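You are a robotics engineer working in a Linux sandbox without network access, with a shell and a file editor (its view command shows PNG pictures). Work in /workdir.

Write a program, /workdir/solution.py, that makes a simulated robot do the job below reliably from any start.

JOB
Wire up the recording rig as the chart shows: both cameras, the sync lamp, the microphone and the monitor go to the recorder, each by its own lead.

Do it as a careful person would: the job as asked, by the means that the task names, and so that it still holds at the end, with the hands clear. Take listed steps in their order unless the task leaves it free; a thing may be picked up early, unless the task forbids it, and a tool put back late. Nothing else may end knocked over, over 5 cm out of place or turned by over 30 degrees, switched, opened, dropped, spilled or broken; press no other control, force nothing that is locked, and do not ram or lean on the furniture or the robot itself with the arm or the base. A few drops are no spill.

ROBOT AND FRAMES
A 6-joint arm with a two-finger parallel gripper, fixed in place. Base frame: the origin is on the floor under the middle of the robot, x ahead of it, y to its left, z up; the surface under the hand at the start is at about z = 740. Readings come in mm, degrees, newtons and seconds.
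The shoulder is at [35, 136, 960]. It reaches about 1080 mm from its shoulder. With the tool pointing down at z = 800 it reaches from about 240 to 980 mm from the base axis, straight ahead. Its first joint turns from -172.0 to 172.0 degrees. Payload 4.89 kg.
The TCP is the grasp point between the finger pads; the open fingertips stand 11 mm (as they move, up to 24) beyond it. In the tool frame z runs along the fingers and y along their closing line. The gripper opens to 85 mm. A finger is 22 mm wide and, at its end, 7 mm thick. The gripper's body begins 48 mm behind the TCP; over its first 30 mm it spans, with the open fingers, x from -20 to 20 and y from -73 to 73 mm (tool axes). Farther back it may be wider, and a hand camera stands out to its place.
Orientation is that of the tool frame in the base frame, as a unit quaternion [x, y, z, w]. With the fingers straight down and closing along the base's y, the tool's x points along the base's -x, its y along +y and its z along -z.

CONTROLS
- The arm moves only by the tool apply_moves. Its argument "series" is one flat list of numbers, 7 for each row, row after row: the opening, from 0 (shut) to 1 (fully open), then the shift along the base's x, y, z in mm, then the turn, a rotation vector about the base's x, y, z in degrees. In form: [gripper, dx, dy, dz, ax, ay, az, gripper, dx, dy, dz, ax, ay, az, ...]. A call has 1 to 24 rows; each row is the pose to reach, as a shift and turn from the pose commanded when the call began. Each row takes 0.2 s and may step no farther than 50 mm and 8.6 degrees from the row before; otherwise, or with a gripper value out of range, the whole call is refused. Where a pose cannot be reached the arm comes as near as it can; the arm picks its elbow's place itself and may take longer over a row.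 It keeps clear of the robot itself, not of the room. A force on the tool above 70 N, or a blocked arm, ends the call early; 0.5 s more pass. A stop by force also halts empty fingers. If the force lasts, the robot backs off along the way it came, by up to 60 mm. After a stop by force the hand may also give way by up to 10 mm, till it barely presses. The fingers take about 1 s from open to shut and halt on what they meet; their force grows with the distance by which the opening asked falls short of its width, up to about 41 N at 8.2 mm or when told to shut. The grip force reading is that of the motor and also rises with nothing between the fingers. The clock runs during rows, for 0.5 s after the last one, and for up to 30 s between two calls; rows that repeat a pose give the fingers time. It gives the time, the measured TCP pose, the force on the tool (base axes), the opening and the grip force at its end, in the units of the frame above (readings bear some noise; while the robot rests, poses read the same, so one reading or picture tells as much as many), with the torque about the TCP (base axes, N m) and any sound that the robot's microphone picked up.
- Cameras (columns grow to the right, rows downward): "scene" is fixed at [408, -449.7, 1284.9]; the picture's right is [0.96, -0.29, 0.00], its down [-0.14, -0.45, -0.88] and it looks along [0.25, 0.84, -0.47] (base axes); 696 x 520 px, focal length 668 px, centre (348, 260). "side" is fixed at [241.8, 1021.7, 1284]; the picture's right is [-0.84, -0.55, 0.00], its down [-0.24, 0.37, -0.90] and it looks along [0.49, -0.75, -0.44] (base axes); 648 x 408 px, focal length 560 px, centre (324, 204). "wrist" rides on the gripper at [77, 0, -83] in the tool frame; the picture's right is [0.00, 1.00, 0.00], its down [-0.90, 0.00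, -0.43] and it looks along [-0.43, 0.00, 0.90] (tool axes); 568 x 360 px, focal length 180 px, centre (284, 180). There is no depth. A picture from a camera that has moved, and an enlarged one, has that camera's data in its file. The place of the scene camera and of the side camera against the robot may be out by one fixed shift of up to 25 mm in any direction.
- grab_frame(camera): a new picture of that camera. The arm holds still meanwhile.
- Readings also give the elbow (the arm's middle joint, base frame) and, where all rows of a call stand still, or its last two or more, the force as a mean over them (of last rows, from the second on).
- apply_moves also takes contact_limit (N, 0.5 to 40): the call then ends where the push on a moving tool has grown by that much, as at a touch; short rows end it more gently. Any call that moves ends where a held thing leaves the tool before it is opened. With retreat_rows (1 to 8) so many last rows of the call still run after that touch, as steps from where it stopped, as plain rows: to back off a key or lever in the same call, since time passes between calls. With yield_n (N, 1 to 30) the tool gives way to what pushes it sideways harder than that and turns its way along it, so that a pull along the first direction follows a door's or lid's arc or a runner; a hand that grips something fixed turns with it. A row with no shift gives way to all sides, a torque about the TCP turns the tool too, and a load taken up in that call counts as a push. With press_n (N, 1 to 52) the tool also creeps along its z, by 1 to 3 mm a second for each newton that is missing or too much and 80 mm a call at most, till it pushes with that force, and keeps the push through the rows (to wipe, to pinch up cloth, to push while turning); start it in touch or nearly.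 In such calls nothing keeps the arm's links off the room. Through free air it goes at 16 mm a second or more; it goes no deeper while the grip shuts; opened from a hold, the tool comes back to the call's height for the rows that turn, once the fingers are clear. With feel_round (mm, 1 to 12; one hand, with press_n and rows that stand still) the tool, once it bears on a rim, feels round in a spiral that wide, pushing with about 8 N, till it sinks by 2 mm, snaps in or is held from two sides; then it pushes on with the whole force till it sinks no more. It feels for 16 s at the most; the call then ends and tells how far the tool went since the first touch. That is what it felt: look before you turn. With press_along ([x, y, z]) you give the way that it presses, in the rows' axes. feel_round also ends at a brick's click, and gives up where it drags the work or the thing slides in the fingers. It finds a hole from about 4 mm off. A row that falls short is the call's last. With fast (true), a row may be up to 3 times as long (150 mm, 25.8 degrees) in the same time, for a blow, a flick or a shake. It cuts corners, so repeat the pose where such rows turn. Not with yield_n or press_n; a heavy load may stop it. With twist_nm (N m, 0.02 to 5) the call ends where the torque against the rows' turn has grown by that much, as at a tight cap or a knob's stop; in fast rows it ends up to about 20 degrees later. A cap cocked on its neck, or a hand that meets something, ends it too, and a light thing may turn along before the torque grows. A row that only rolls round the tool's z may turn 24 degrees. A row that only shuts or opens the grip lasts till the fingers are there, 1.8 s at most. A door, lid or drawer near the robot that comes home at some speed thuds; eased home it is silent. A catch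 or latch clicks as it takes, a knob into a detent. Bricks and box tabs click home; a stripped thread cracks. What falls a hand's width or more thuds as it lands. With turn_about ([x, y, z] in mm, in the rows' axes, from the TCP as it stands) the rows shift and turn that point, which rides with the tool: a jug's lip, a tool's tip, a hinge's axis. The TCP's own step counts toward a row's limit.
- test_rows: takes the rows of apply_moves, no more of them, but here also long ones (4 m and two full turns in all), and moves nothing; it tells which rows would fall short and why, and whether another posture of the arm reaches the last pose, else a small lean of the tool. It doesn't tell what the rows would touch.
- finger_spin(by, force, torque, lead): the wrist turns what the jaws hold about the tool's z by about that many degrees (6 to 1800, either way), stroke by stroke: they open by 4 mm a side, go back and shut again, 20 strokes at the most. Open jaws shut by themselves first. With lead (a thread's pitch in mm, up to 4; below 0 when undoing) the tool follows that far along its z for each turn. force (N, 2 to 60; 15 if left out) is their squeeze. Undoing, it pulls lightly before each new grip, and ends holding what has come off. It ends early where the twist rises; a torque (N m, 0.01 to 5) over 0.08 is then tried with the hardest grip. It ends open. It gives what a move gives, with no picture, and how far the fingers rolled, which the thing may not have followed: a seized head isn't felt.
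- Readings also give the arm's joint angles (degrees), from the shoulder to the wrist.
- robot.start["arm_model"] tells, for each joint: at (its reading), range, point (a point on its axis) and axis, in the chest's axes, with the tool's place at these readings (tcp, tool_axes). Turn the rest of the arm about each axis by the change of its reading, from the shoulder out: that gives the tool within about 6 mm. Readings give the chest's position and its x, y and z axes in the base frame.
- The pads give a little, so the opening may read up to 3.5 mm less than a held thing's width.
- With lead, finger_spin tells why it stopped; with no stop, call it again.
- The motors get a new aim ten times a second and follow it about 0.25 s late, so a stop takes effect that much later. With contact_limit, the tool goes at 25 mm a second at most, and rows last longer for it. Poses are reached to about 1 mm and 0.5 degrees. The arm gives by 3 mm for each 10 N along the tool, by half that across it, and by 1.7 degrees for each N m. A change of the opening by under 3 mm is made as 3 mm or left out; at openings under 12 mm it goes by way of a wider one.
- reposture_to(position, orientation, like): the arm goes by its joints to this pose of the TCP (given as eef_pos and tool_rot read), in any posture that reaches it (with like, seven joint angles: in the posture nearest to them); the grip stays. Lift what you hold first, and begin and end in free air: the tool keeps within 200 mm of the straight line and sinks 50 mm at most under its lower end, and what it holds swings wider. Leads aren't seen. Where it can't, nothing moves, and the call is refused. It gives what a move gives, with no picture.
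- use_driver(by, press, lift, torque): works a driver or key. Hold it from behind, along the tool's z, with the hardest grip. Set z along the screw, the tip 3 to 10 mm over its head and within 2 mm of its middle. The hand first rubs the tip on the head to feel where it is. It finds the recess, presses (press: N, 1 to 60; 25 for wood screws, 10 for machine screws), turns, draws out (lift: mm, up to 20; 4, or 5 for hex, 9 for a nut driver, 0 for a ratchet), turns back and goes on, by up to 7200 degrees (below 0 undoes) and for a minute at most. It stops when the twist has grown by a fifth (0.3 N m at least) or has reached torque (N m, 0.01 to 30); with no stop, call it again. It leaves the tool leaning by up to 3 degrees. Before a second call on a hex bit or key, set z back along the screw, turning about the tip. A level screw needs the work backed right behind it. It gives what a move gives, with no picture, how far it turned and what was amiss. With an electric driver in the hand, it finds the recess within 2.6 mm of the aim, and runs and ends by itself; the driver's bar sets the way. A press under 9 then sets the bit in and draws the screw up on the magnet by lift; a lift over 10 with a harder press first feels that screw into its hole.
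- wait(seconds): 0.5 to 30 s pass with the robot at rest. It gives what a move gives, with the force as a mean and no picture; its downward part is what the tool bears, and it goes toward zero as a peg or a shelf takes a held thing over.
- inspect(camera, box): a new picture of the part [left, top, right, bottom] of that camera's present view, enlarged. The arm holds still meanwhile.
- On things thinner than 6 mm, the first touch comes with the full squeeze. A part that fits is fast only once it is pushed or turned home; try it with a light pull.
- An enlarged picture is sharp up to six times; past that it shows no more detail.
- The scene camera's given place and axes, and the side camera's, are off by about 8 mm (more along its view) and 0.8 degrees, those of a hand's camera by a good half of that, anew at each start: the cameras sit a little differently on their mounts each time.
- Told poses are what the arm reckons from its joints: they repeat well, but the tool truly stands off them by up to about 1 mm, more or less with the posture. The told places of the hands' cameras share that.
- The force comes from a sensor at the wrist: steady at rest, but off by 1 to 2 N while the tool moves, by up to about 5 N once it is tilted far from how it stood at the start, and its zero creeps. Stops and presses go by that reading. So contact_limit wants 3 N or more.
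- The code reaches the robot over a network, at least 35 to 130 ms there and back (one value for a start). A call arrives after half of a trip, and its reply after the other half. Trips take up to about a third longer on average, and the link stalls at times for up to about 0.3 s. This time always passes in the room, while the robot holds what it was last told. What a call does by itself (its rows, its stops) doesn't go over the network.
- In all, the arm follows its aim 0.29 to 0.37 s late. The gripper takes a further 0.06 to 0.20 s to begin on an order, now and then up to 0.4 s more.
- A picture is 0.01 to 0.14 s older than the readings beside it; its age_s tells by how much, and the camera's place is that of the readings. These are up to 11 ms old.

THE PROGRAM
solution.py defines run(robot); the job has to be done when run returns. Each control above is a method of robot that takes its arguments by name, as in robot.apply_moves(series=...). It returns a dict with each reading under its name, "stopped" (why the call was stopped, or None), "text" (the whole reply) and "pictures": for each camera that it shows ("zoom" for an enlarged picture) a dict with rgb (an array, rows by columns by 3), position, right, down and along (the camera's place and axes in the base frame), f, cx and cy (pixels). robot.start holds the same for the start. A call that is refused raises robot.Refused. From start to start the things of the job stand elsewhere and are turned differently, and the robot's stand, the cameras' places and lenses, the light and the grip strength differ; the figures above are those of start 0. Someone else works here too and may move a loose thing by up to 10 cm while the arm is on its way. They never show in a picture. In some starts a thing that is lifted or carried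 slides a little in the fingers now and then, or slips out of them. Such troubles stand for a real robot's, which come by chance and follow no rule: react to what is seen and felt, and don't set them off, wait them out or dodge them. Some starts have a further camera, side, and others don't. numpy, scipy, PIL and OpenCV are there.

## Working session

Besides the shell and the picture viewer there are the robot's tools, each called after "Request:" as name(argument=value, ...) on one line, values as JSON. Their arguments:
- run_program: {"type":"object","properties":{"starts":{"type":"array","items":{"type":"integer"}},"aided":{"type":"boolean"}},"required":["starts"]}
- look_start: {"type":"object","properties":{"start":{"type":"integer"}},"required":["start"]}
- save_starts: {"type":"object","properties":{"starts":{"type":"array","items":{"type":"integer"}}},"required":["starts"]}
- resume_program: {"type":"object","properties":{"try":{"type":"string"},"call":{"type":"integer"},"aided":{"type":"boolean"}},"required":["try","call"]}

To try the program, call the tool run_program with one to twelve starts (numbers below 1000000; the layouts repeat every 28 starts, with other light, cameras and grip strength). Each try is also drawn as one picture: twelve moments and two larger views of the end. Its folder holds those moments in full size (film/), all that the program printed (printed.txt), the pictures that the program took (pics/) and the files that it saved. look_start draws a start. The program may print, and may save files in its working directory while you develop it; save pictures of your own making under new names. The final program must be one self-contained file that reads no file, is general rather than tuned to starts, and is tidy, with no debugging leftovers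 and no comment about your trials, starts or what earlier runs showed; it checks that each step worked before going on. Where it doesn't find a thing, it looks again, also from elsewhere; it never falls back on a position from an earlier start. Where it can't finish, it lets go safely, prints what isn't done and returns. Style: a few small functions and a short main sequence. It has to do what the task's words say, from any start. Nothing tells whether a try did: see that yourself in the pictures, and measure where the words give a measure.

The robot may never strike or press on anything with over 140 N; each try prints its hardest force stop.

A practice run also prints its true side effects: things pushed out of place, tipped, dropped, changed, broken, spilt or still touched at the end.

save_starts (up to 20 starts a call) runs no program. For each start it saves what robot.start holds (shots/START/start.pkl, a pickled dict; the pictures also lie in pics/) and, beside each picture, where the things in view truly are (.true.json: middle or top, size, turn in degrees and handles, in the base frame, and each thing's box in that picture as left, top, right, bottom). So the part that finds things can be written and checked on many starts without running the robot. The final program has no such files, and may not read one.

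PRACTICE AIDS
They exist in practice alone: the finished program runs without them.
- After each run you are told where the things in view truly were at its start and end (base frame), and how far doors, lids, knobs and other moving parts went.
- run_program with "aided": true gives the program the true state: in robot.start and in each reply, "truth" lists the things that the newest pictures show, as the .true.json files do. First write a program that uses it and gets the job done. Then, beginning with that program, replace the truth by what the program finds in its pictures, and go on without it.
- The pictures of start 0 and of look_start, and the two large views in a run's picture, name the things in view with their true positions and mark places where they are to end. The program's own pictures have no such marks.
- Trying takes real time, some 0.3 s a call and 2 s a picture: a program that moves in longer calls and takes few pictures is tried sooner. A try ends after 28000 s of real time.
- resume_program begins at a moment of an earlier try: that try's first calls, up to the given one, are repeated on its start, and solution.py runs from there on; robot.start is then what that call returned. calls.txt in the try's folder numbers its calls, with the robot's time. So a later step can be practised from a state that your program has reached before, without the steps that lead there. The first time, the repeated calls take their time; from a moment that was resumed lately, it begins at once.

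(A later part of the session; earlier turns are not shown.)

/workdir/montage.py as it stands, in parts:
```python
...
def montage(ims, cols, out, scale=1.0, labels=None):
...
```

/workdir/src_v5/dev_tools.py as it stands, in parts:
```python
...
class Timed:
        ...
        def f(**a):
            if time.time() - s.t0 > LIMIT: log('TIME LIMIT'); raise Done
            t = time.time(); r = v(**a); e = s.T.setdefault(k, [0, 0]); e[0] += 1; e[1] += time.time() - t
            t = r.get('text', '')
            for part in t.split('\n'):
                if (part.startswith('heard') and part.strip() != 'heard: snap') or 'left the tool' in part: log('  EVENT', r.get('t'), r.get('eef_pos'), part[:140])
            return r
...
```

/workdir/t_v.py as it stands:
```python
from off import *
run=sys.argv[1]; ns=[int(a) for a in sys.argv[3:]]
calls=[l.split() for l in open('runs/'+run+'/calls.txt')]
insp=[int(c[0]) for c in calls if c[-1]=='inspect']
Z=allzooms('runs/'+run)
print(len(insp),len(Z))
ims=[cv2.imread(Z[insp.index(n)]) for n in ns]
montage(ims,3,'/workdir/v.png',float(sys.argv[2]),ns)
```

View /workdir/v.png

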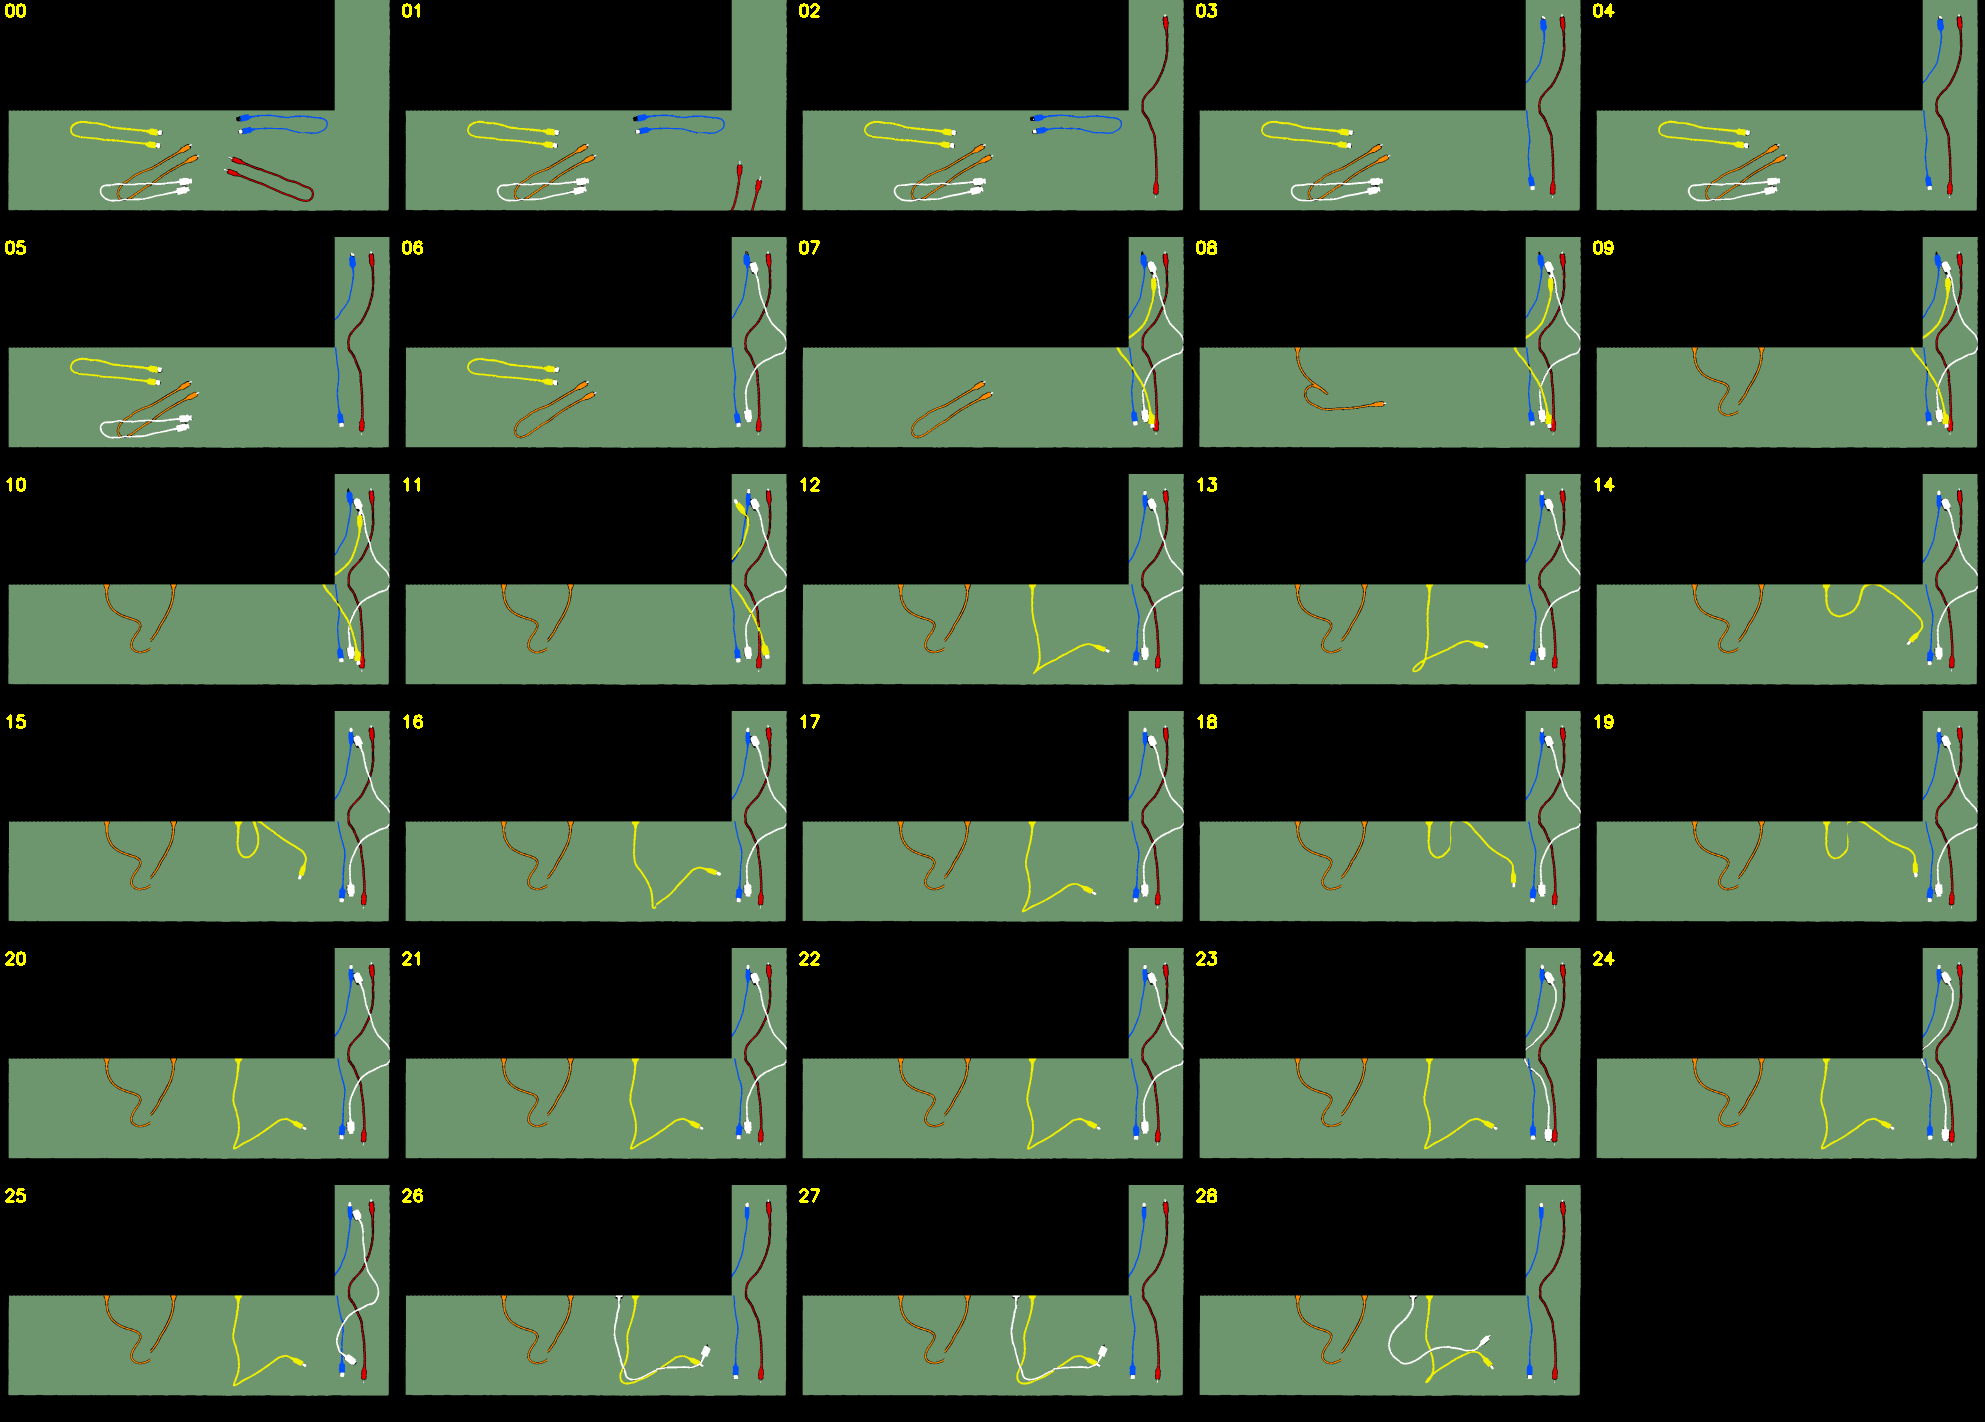

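```bash
cd /workdir && python3 lg.py 021_start74 | grep -v "^ seen" | cut -c1-220 | head -70; python3 - <<'E'
from montage import montage
import cv2,glob
fs=sorted(glob.glob('runs/021_start74/map*.png'))[:12]
montage([cv2.imread(f) for f in fs],3,'/workdir/v1.png',0.5,[f[-6:-4] for f in fs])
E
grep -n -A28 "def turn_over" src_v3/5_do.py; awk '$NF=="inspect"{printf "%s:%s ",$1,$2}' runs/021_start52/calls.txt | cut -c1-2500
```

```text
rig [700.7 420 740] 0.1 slack -7
 free [orange, red] {b/r: 3, o/y: 65, o/w: 77, r/b: 37, y/o: 32, y/w: 40, w/o: 38, w/y: 24}
red PARK ['microphone', 'MIC'] t 56.9 map00
 look 0.83 [68.1 12.7 6.5] [100 0 0] | refit 0.77 [68 12.8 6.2] [100 -1 0]
 short 0.3 | grip 12.8
 lanes -500 -510 | draped at [265 -500 0] 0
 free [blue] {b/o: 10, b/w: 45, o/b: 1, o/y: 51, o/w: 18, y/o: 29, y/w: 39, w/b: 12, w/o: 42, w/y: 31}
blue PARK ['white camera', 'CAM 1'] t 162.8 map01
 look 0.83 [47.1 -38.9 6.5] [-43 0 0] | refit 0.66 [47.6 -39.1 6.1] [-43 0 1]
 short 0.5 | grip 16.0
 lanes -540 -478 | draped at [265 -540 0] 0
 free [orange] {o/y: 49, o/w: 84, y/o: 31, y/w: 31, w/o: 34, w/y: 30}
orange PARK ['sync lamp', 'SYNC'] t 262.3 map02
 look 0.83 [230.2 -2.8 6.5] [-102 0 0] | refit 0.7 [230.4 -2 6.1] [-102 -1 0]
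 short 0.5 | grip 12.8
 lanes -500 -543 | draped at [265 -500 0] 0
 free [yellow, white] {y/w: 344, w/y: 294}
white ['monitor', 'SCREEN'] t 366.7 map03
 look 0.82 [96.8 1.6 6.5] [-40 0 0] | refit 0.75 [97.1 1.6 6.3] [-40 0 0]
 short 0.0 | grip 20.0 | draped at [190 -359 0] 0 | held 0.64 [0.2 0.3 0.2] [0.1 0.5 0] | push..3.5:14(1) 0.1:8(2)S
 free [white] {y/w: 130, w/y: 66}
white PARK ['monitor'] t 493.8 map04
 look 0.83 [182.3 -350.1 6.5] [-72 0 0] | refit 0.7 [182.7 -349.9 6.5] [-72 0 1]
 short 9.5
 FAILED something lies under the fingers G [191.2 -328 35.9]
 free [white] {y/w: 146, w/y: 57}
white PARK ['monitor'] t 546.9 map05
 look 0.46 [189.1 -331.5 6.5] [109 0 0]
 look 0.29 [230.8 -130.7 6.5] [-127 0 0] COVERED
 EVENT 568.8 [648.1, 351.5, 802.4] heard: pop
 unplugged SCREEN 20.0 True | held 0.57 [0.4 0.6 0.5] [0.3 0 0]
 lanes -445 -510 | draped at [265 -445 0] 0
 free [yellow] {}
yellow ['black camera', 'CAM 2'] t 650.0 map06
 look 0.49 [212.7 -463.6 6.5] [179 0 0]
 look 0.74 [216 -439 6.5] [173 0 0] | refit 0.7 [216.2 -439.1 7.7] [173 1 1]
 short 12.1
 FAILED something lies under the fingers G [194.8 -441.9 40]
 free [yellow] {}
yellow ['black camera', 'CAM 2'] t 719.1 map07
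 look 0.43 [78.5 -454.5 6.5] [-2 0 0]
 look 0.5 [213.6 -462.4 6.5] [180 0 0]
 look 0.33 [81.9 -454.6 6.5] [-4 0 0]
 look 0.51 [213.6 -462.7 6.5] [180 0 0]
 FAILED neither a plug nor the cord is to be got at None [207.9 -466.1 233.1]
 free [yellow] {}
yellow ['black camera', 'CAM 2'] t 767.4 map08
 look 0.44 [78.7 -454.3 6.5] [-2 0 0]
 look 0.5 [213.5 -462.7 6.5] [180 0 0]
 look 0.39 [81.7 -454.3 6.5] [-3 0 0]
 look 0.5 [213.7 -462.7 6.5] [180 0 0]
 FAILED neither a plug nor the cord is to be got at None [208 -465.5 233.5]
 free [yellow] {}
yellow ['black camera', 'CAM 2'] t 815.6 map09
 look 0.39 [81.3 -454.5 6.5] [-3 0 0]
 look 0.49 [213.4 -462.4 6.5] [179 0 0]
 look 0.38 [81.4 -454.2 6.5] [-3 0 0]
 look 0.49 [213.6 -462.7 6.5] [180 0 0]
 FAILED neither a plug nor the cord is to be got at None [209.8 -465.5 233.4]
 free [yellow] {}
yellow ['black camera', 'CAM 2'] t 864.0 map10
 look 0.37 [81.6 -454.4 6.5] [-4 0 0]
 look 0.49 [213.8 -462.3 6.5] [179 0 0]
 look 0.42 [79.3 -454.6 6.5] [-3 0 0]
 look 0.48 [213.8 -462.5 6.5] [179 0 0]
 FAILED neither a plug nor the cord is to be got at None [209 -465.1 234.1]
 free [yellow] {}
yellow ['black camera', 'CAM 2'] t 912.5 map11
 look 0.37 [81.2 -454.5 6.5] [-3 0 0]
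 look 0.49 [213.6 -462.4 6.5] [179 0 0]
82:def turn_over(hand, rig, plug, grasp):
83-    """Rolls a plug that was gripped lying on its side, and lets it down on its broad face."""
84-    tools = [join(Pose(plug.place, plug.turn * facing(0, roll)), grasp) for roll in (60, -60)]
85-    tools = [Pose(tool.place + (TABLE + 3 - hand_points(tool)[:, 2].min()) * UP, tool.turn) for tool in tools]
86-    tools = [tool for tool in tools if reachable(tool) and rig.room_for(tool)]
87-    if not tools:
88-        raise Blocked('there is no room to turn the plug over')
89-    tool = min(tools, key=lambda tool: abs(stretch(tool)[0] - 250))
90-    hand.go(hand.pose.place + 35 * UP, contact_limit=6)
91-    hand.go(tool.place + 15 * UP, tool.turn)
92-    hand.move(*tool, contact_limit=4)
93-    hand.grip(30)
94-    hand.go(tool.place - 45 * tool.turn.apply(UP) + 15 * UP)
95-
96-
97-def drape(hand, rig, spot, heading, drop, **guard):
98-    """Lifts the held lead until its end, so far down, hangs free, and trails it from the spot along the heading."""
99-    here, way = hand.pose.place, level(rig.heading + heading)
100-    raised = attitude(rig.heading + heading, angles(hand.pose)[1] + 20)
101-    start = spot + min(drop / 3, 70) * way + drop * UP
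102-    hand.go(here + 15 * UP, contact_limit=6)
103-    hand.go(*within_reach(here + 150 * UP + 20 * rig.axes[0], hand.pose.turn), **guard)
104-    hand.go(*within_reach(rig.point(150, rig.local(here)[1], drop + 80), raised), gently=True, **guard)
105-    hand.go(*within_reach(start + 80 * UP, raised), gently=True, **guard)
106-    peek(hand, rig, 'hang')
107-    peek(hand, rig, 'hang')
108-    hand.go(*within_reach(start, raised), step=20, **guard)
109-    hand.go(*within_reach(start + drop / 4 * (way - 0.7 * UP), raised), step=25, **guard)
110-    log('  draped at', rig.local(spot), rig.local(hand.pose.place))
2:2.0 4:6.9 6:9.1 8:11.4 10:13.4 12:15.4 14:17.8 16:20.2 18:24.3 20:25.9 22:27.5 24:29.1 26:32.0 28:33.6 30:35.6 32:37.2 34:39.2 36:40.8 39:45.0 41:48.1 43:51.2 45:53.9 47:60.3 50:65.9 69:130.1 71:132.0 73:134.1 75:136.6 77:138.5 79:140.5 81:143.3 83:146.4 85:149.5 87:152.2 89:157.3 92:161.8 117:243.2 119:245.9 121:248.9 123:252.0 125:257.8 128:264.2 150:341.7 152:344.4 154:347.4 156:350.5 158:355.2 161:361.1 171:376.8 173:378.7 177:383.9 181:389.0 183:390.9 185:393.0 187:396.0 189:399.1 191:402.1 193:404.8 195:411.1 198:417.2 205:428.8 207:430.7 211:435.9 215:440.9 217:442.8 219:444.9 221:447.9 223:450.9 225:454.0 227:456.6 229:463.2 231:464.8 255:547.4 257:550.2 259:553.2 261:556.3 263:560.8 266:567.3 288:644.9 306:676.8 325:711.0 360:811.7 362:814.3 364:817.4 366:820.5 368:825.1 371:830.9 393:908.7 415:942.0 417:945.0 419:948.1 421:950.7 423:956.8 426:962.9 437:986.0 460:1020.3 462:1023.4 464:1026.5 466:1029.2 468:1033.3 470:1036.7 474:1046.4 482:1061.8 484:1063.7 488:1069.0 492:1074.4 494:1076.3 496:1078.4 498:1081.6 500:1084.6 502:1087.7 504:1090.3 506:1094.5 508:1096.2 532:1180.8 534:1183.5 536:1186.6 538:1189.7 542:1200.5 544:1204.0 548:1213.6 568:1287.0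 591:1322.1 593:1324.8 595:1327.9 597:1330.9 599:1337.3 601:1339.8 603:1342.3 609:1356.0 624:1421.0 647:1456.0 649:1458.7 651:1462.0 653:1465.0 655:1471.4 657:1473.7 659:1475.9 665:1489.4 680:1555.5 699:1585.4 701:1588.0 703:1591.2 705:1594.2 707:1600.4 713:1614.2 728:1680.4 751:1715.7 753:1718.3 755:1721.3 757:1724.4 759:1730.2 765:1743.9 780:1808.6 802:1842.2 804:1844.9 806:1847.9 808:1850.9 810:1857.4 812:1859.8 814:1862.0 820:1876.1 835:1941.0 858:1976.1 860:1978.8 862:1981.8 864:1984.8 866:1990.9 868:1993.4 870:1995.2 876:2008.9 891:2075.0 914:2110.8 916:2113.4 918:2116.5 920:2119.6 922:2126.2 924:2128.8 930:2142.3 945:2208.6 963:2239.5 979:2266.2 982:2270.7 984:2273.4 986:2276.5 988:2279.6 990:2286.2 996:2300.6 1011:2365.7 1034:2400.8 1036:2403.5 1038:2406.6 1040:2409.7 1044:2420.3 1047:2424.9 1062:2448.0 1064:2449.9 1068:2455.1 1072:2460.1 1074:2462.0 1076:2464.1 1078:2467.0 1080:2470.1 1082:2473.2 1084:2476.1 1086:2480.9 1090:2490.6 1105:2516.3 1107:2518.2 1111:2523.4 1115:2528.3 1117:2530.3 1119:2532.4 1121:2535.3 1123:2538.4 1125:2541.4 1127:2544.1 1129:2549.0 1131:2550.6 1157:2637.3 1159:2640.0 1161:2643.1 1163:2646.2 1165:2653.4 1169:2663.4 1180:2683.0 1182:2684.9 1186:2690.1 1190:2695.1 1192:2697.0 1194:2699.1 1196:2702.1 1198:2705.1 1200:2708.2 1202:2710.8 1204:2715.7 1206:2717.3 1232:2
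```

View /workdir/v1.png

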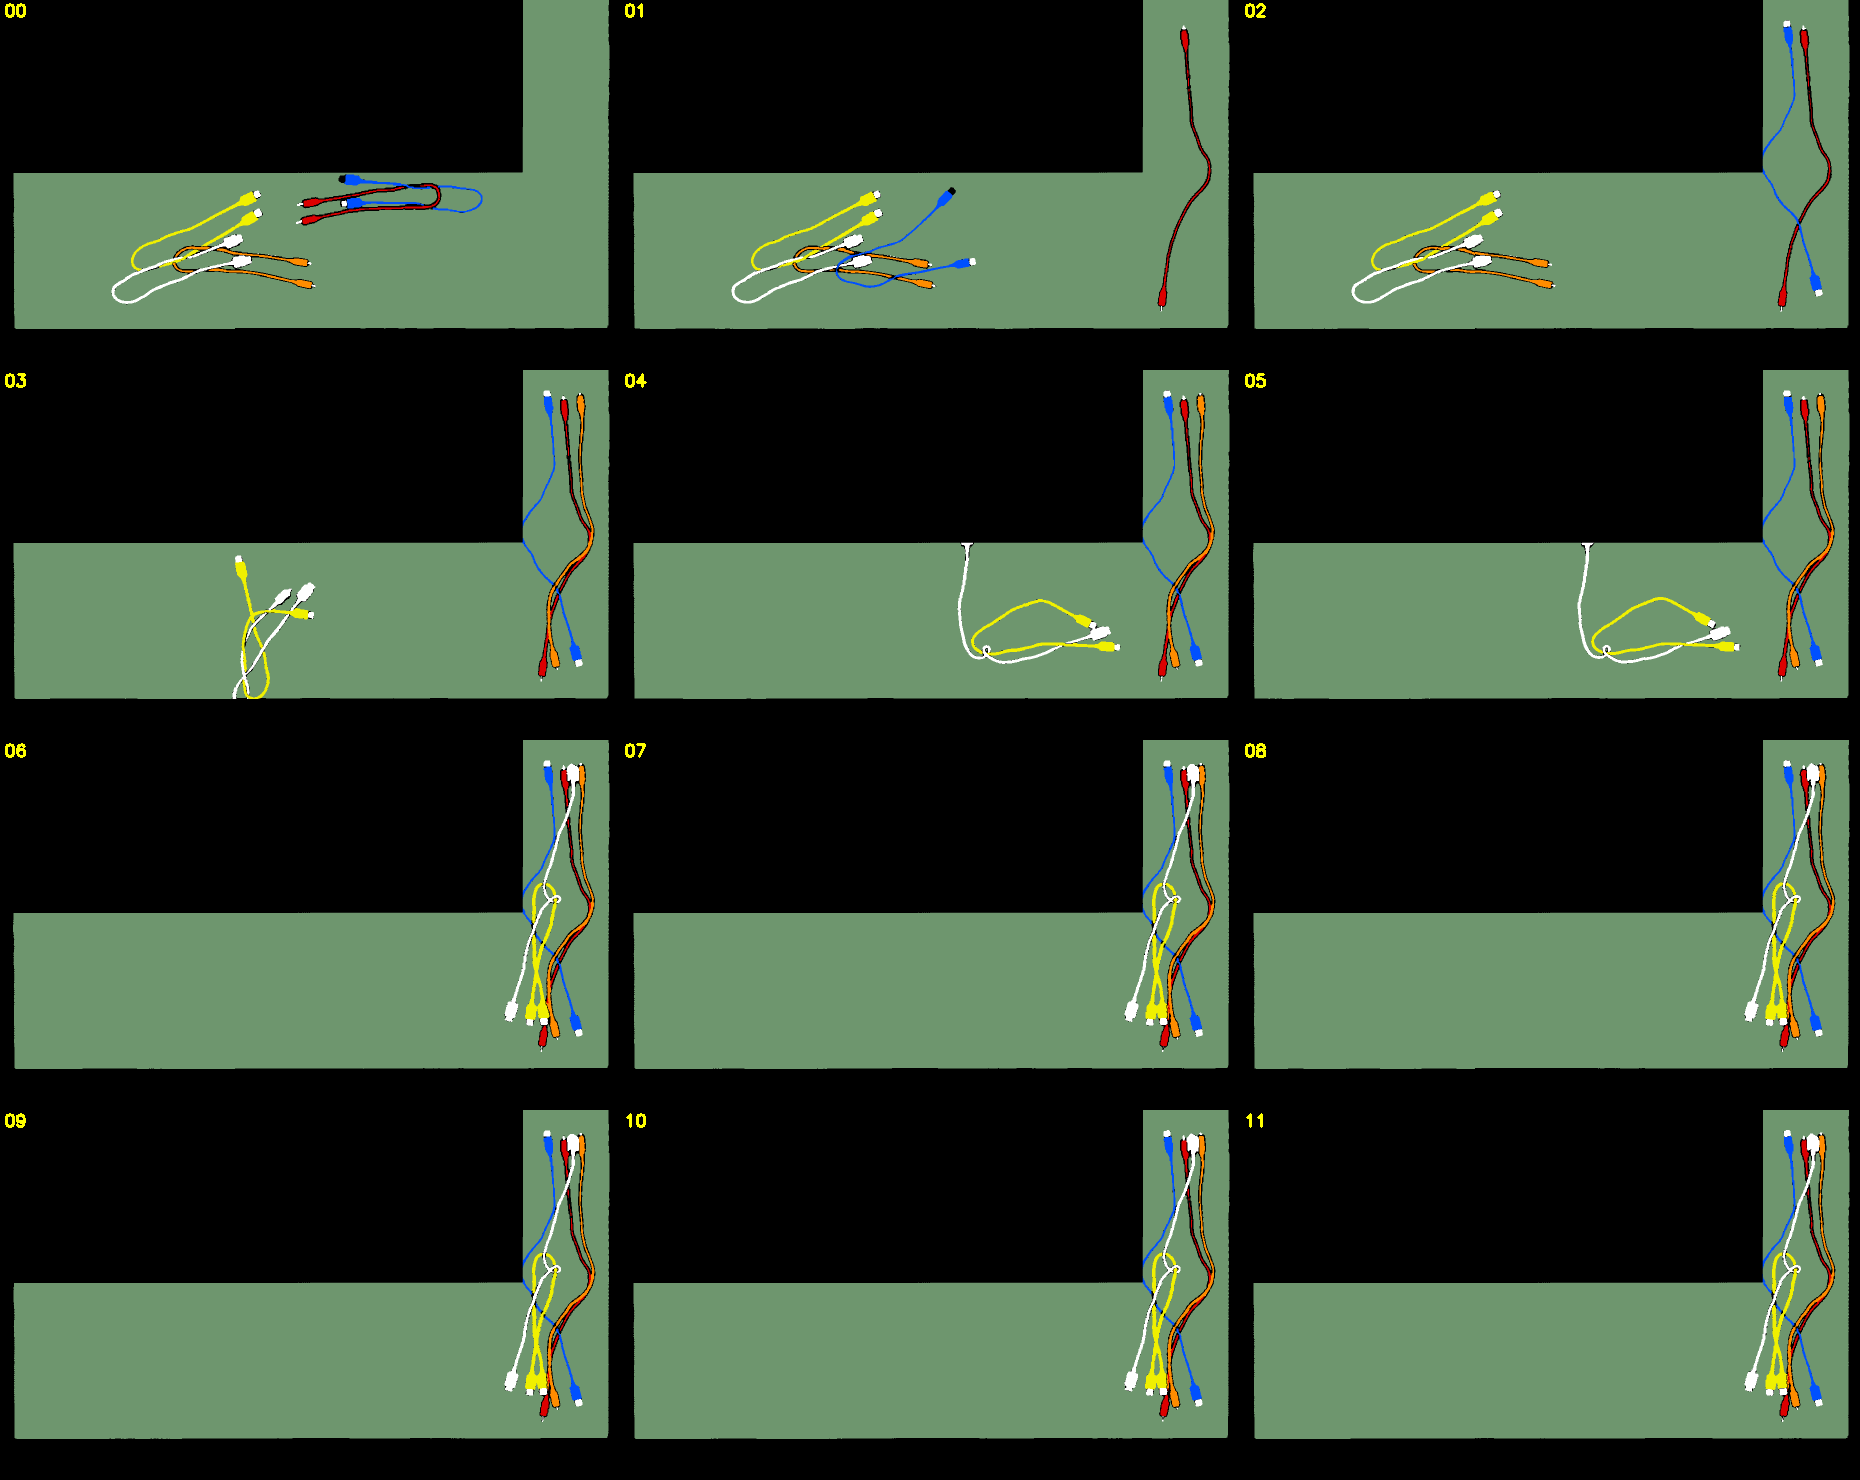

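```bash
cd /workdir && python3 t_v.py 021_start52 0.8 288 468 599 655 707 757 810 866 922; python3 lg.py 020_start41 | grep -v "^ seen" | cut -c1-200 | sed -n 5,40p; grep -h -B3 -A6 "turn" runs/016_*/log.txt | cut -c1-120 | head -60
```

```text
267 267
 free [blue, yellow] {w/o: 6, w/y: 39, y/w: 97}
blue PARK ['white camera', 'CAM 1'] t 162.9 map01
 look 0.84 [68.2 -49.9 6.5] [81 0 0] | refit 0.69 [68.2 -49.6 6.7] [82 0 0] | grip 0.2 16.1 27.8 | draped at [265 -500 0]
 free [orange, yellow] {w/o: 3, w/y: 40, y/w: 90}
yellow ['black camera', 'CAM 2'] t 267.1 map02
 look 0.83 [132.2 148.9 6.5] [-101 0 0] | refit 0.65 [132.2 149 6.9] [-101 0 0] | grip 0.1 16.1 27.7 | draped at [190 -405 0] | held 0.51 [-1.3 1 0.2] [0.1 0.7 0] 16.1 | push..4.7:16(2) 0.9:9(1)S
 free [yellow] {w/o: 5}
yellow PARK ['black camera'] t 403.0 map03
 look 0.83 [237.5 -437.1 6.5] [-102 0 0] | refit 0.7 [237.3 -437.2 6.7] [-102 0 -1] | grip 0.7 16.1 27.2 | held 0.52 [0.9 0.6 0.7] [0.3 0.9 0] 16.1 | push..4.7:14(2) 0.6:8(1)S
 free [orange, white] {w/o: 4}
white ['monitor', 'SCREEN'] t 485.9 map04
 look 0.81 [92 -13.2 6.5] [49 0 0] | refit 0.77 [92.3 -13.1 6.9] [49 0 0] | grip 0.3 19.9 27.5 | draped at [203 -379 0] | held 0.49 [0.6 0.9 0.7] [0.1 0.4 0] 19.9 | push..3.6:14(1) 0.1:7(1)S
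 free [white] {w/o: 5}
white ['monitor'] t 610.9 map05
 look 0.49 [192.7 -333.9 6.5] [86 0 0]
 EVENT 631.5 [595.1, 302.1, 801.2] heard: pop
 unplugged SCREEN 19.9 True | held 0.49 [0.3 0.9 0.3] [0.1 1.1 0] 19.9 | draped at [202 -381 0] | held 0.48 [0.1 0 -1] [0.1 -1.7 0] 19.9 | push..3.5:13(2) 0.6:7(2)S
 free [white] {w/o: 5}
white ['monitor'] t 739.8 map06
 look 0.51 [191 -332.4 6.5] [91 0 0]
 look 0.18 [154.6 -124.7 6.5] [-175 0 0]
 look 0.25 [201.4 -367 6.5] [-114 0 0]
 EVENT 764.4 [595.5, 300.8, 801.9] heard: pop
 unplugged SCREEN 19.9 True | held 0.48 [0 0.9 0.2] [0 0 0] 19.9 | draped at [203 -379 0] | held 0.46 [0 0.3 0.1] [0.1 -1.9 0] 19.9 | push..3.9:12(2) 0.3:9(1)S
 free [white] {w/o: 5}
white ['monitor'] t 871.0 map07
 look 0.49 [192.7 -331.2 6.5] [92 0 0]
 look 0.22 [122.2 -133.4 6.5] [10 0 0]
 EVENT 892.4 [595.1, 301.5, 802.0] heard: pop
 unplugged SCREEN 19.9 True | held 0.49 [0.1 0.8 0.4] [0 0.8 0] 19.9 | draped at [203 -379 0] | held 0.47 [0 0.1 0.1] [0.1 0.3 0] 19.9 | push..3.3:16(2) 0.7:9(2)S
 free [white] {w/o: 4}
white ['monitor'] t 1001.0 map08
 look 0.51 [191.3 -329.9 6.5] [90 0 0]
 look 0.22 [131.5 -130.9 6.5] [16 0 0]
 look 0.27 [202.4 -364 6.5] [-115 0 0]
 EVENT 1025.6 [595.0, 302.1, 802.1] heard: pop
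  look 0.74 [ 204.  -427.4    6.5] [-134.    0.    0.]
  refit 0.41 [ 204.6 -427.9   10.3] [-134.   -2.   -0.]
  grip -0.1 12.9 27.7
  FAILED there is no room to turn the plug over None [ 188.3 -410.1   30. ]
yellow  ['black camera'] t 365.2 map05
  look 0.34 [ 168. -217.    8.] [ 2.  0. 90.]
  look 0.31 [  47.3 -119.3    8. ] [18.  0. 90.]
  cord at [ 156.4 -363.1    5. ] 91
  peek hang tcp [ 169.5 -341.8  209.6] [('yellow plug', array([ -9.,  59., -47.]), 39, -152.0)]
  peek hang tcp [ 169.5 -341.8  209.6] [('yellow plug', array([ -9.,  59., -47.]), 39, -152.0)]
--
  look 0.83 [ 177.6 -347.2    6.5] [-57.   0.   0.]
  look 0.31 [ 176.5 -356.3   10. ] [-76.   0.  90.]
  cord at [225.4 -76.8   5. ] -178
  STOP [404.8 243.3 914.4] [-177.4    0.   180. ] t: 613.9 | eef_pos: [419.1, 243.7, 828.3] | tool_rot: [-0.023, 1.0, 0.
  FAILED the hand was stopped on its way stopped in row 2: the force on the tool changed by as much as was asked; the co
white  ['monitor'] t 632.3 map09
  look 0.84 [ 179.6 -348.2    6.5] [-72.   0.   0.]
  look 0.31 [ 175.2 -354.8   10. ] [-53.  -0.  90.]
  cord at [202.6 -71.4   5. ] 176
  STOP [427.9 249.  914.4] [ 175.9    0.  -179.9] t: 656.9 | eef_pos: [442.1, 249.2, 830.4] | tool_rot: [0.036, 0.999, -
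  FAILED the hand was stopped on its way stopped in row 2: the force on the tool changed by as much as was asked; the co
white  ['monitor'] t 674.9 map10
  look 0.84 [ 179.4 -347.9    6.5] [-72.   0.   0.]
  look 0.26 [ 175.5 -355.    10. ] [-54.   0.  90.]
  cord at [207.4 -70.8   5. ] 173
  STOP [422.2 249.4 914.4] [ 173.1    0.1 -179.9] t: 699.3 | eef_pos: [437.3, 250.1, 829.1] | tool_rot: [0.06, 0.998, -0
  FAILED the hand was stopped on its way stopped in row 2: the force on the tool changed by as much as was asked; the co
white  ['monitor'] t 717.1 map11
  look 0.83 [ 180.8 -342.8    6.5] [-72.   0.   0.]
  look 0.29 [ 176.1 -349.6   10. ] [-53.   0.  90.]
  cord at [204.6 -67.8   5. ] 173
  STOP [425.  252.7 914.3] [172.7  -0.  179.9] t: 741.3 | eef_pos: [439.1, 252.7, 825.9] | tool_rot: [0.064, 0.998, 0.00
  FAILED the hand was stopped on its way stopped in row 2: the force on the tool changed by as much as was asked; the co
  free ['orange'] {}
orange  ['sync lamp', 'SYNC'] t 759.2 map12
  look 0.81 [232.1  37.2   6.5] [-88.   0.   0.]
  refit 0.71 [231.9  37.1   6.3] [-88.  -1.   0.]
  grip 0.6 12.9 27.8
--
  look 0.83 [ 184.8 -411.6    8. ] [-71.   0.  90.]
  refit 0.59 [ 185.9 -411.6    8.5] [-72.   0.  90.]
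  grip 0.2 12.9 37.6
  FAILED there is no room to turn the plug over None [ 193.7 -389.5   28.6]
yellow  ['black camera'] t 311.6 map04
  look 0.12 [ 100.6 -217.2    8. ] [-54.  -0.  90.]
  look 0.24 [  43.5 -119.4    8. ] [-18.   0.  90.]
  cord at [ 204.  -332.6    5. ] 72
  peek hang tcp [ 161.8 -327.1  210.1] [('yellow plug', array([ -1., -38., -68.]), 28, -70.0)]
  peek hang tcp [ 161.8 -327.1  210.1] [('yellow plug', array([ -1., -38., -68.]), 28, -70.0)]
--
  draped at [ 196. -374.    0.] [ 196.6 -171.9  437.4]
  held 0.57 [ 0.5  0.1 -0.9] [ 0.7  0.6 -0. ] 19.9
  push 9.1:7(1) 9.1:10(1) 8.9:14(1) 
  feel True -1.1 [-6.6  0.4 -0.4] t: 513.2 | eef_pos: [727.6, 252.3, 804.4] | tool_rot: [0.005, 0.972, 0.006, 0.235] | f
white  ['monitor'] t 529.6 map08
  look 0.83 [ 181.5 -351.9    6.5] [-87.   0.   0.]
  refit 0.22 [ 182.9 -351.5    7. ] [-87.   0.  -0.]
  FAILED the plug is no longer where it was None [ 182.5 -328.4   60.8]
white  ['monitor'] t 557.8 map09
```

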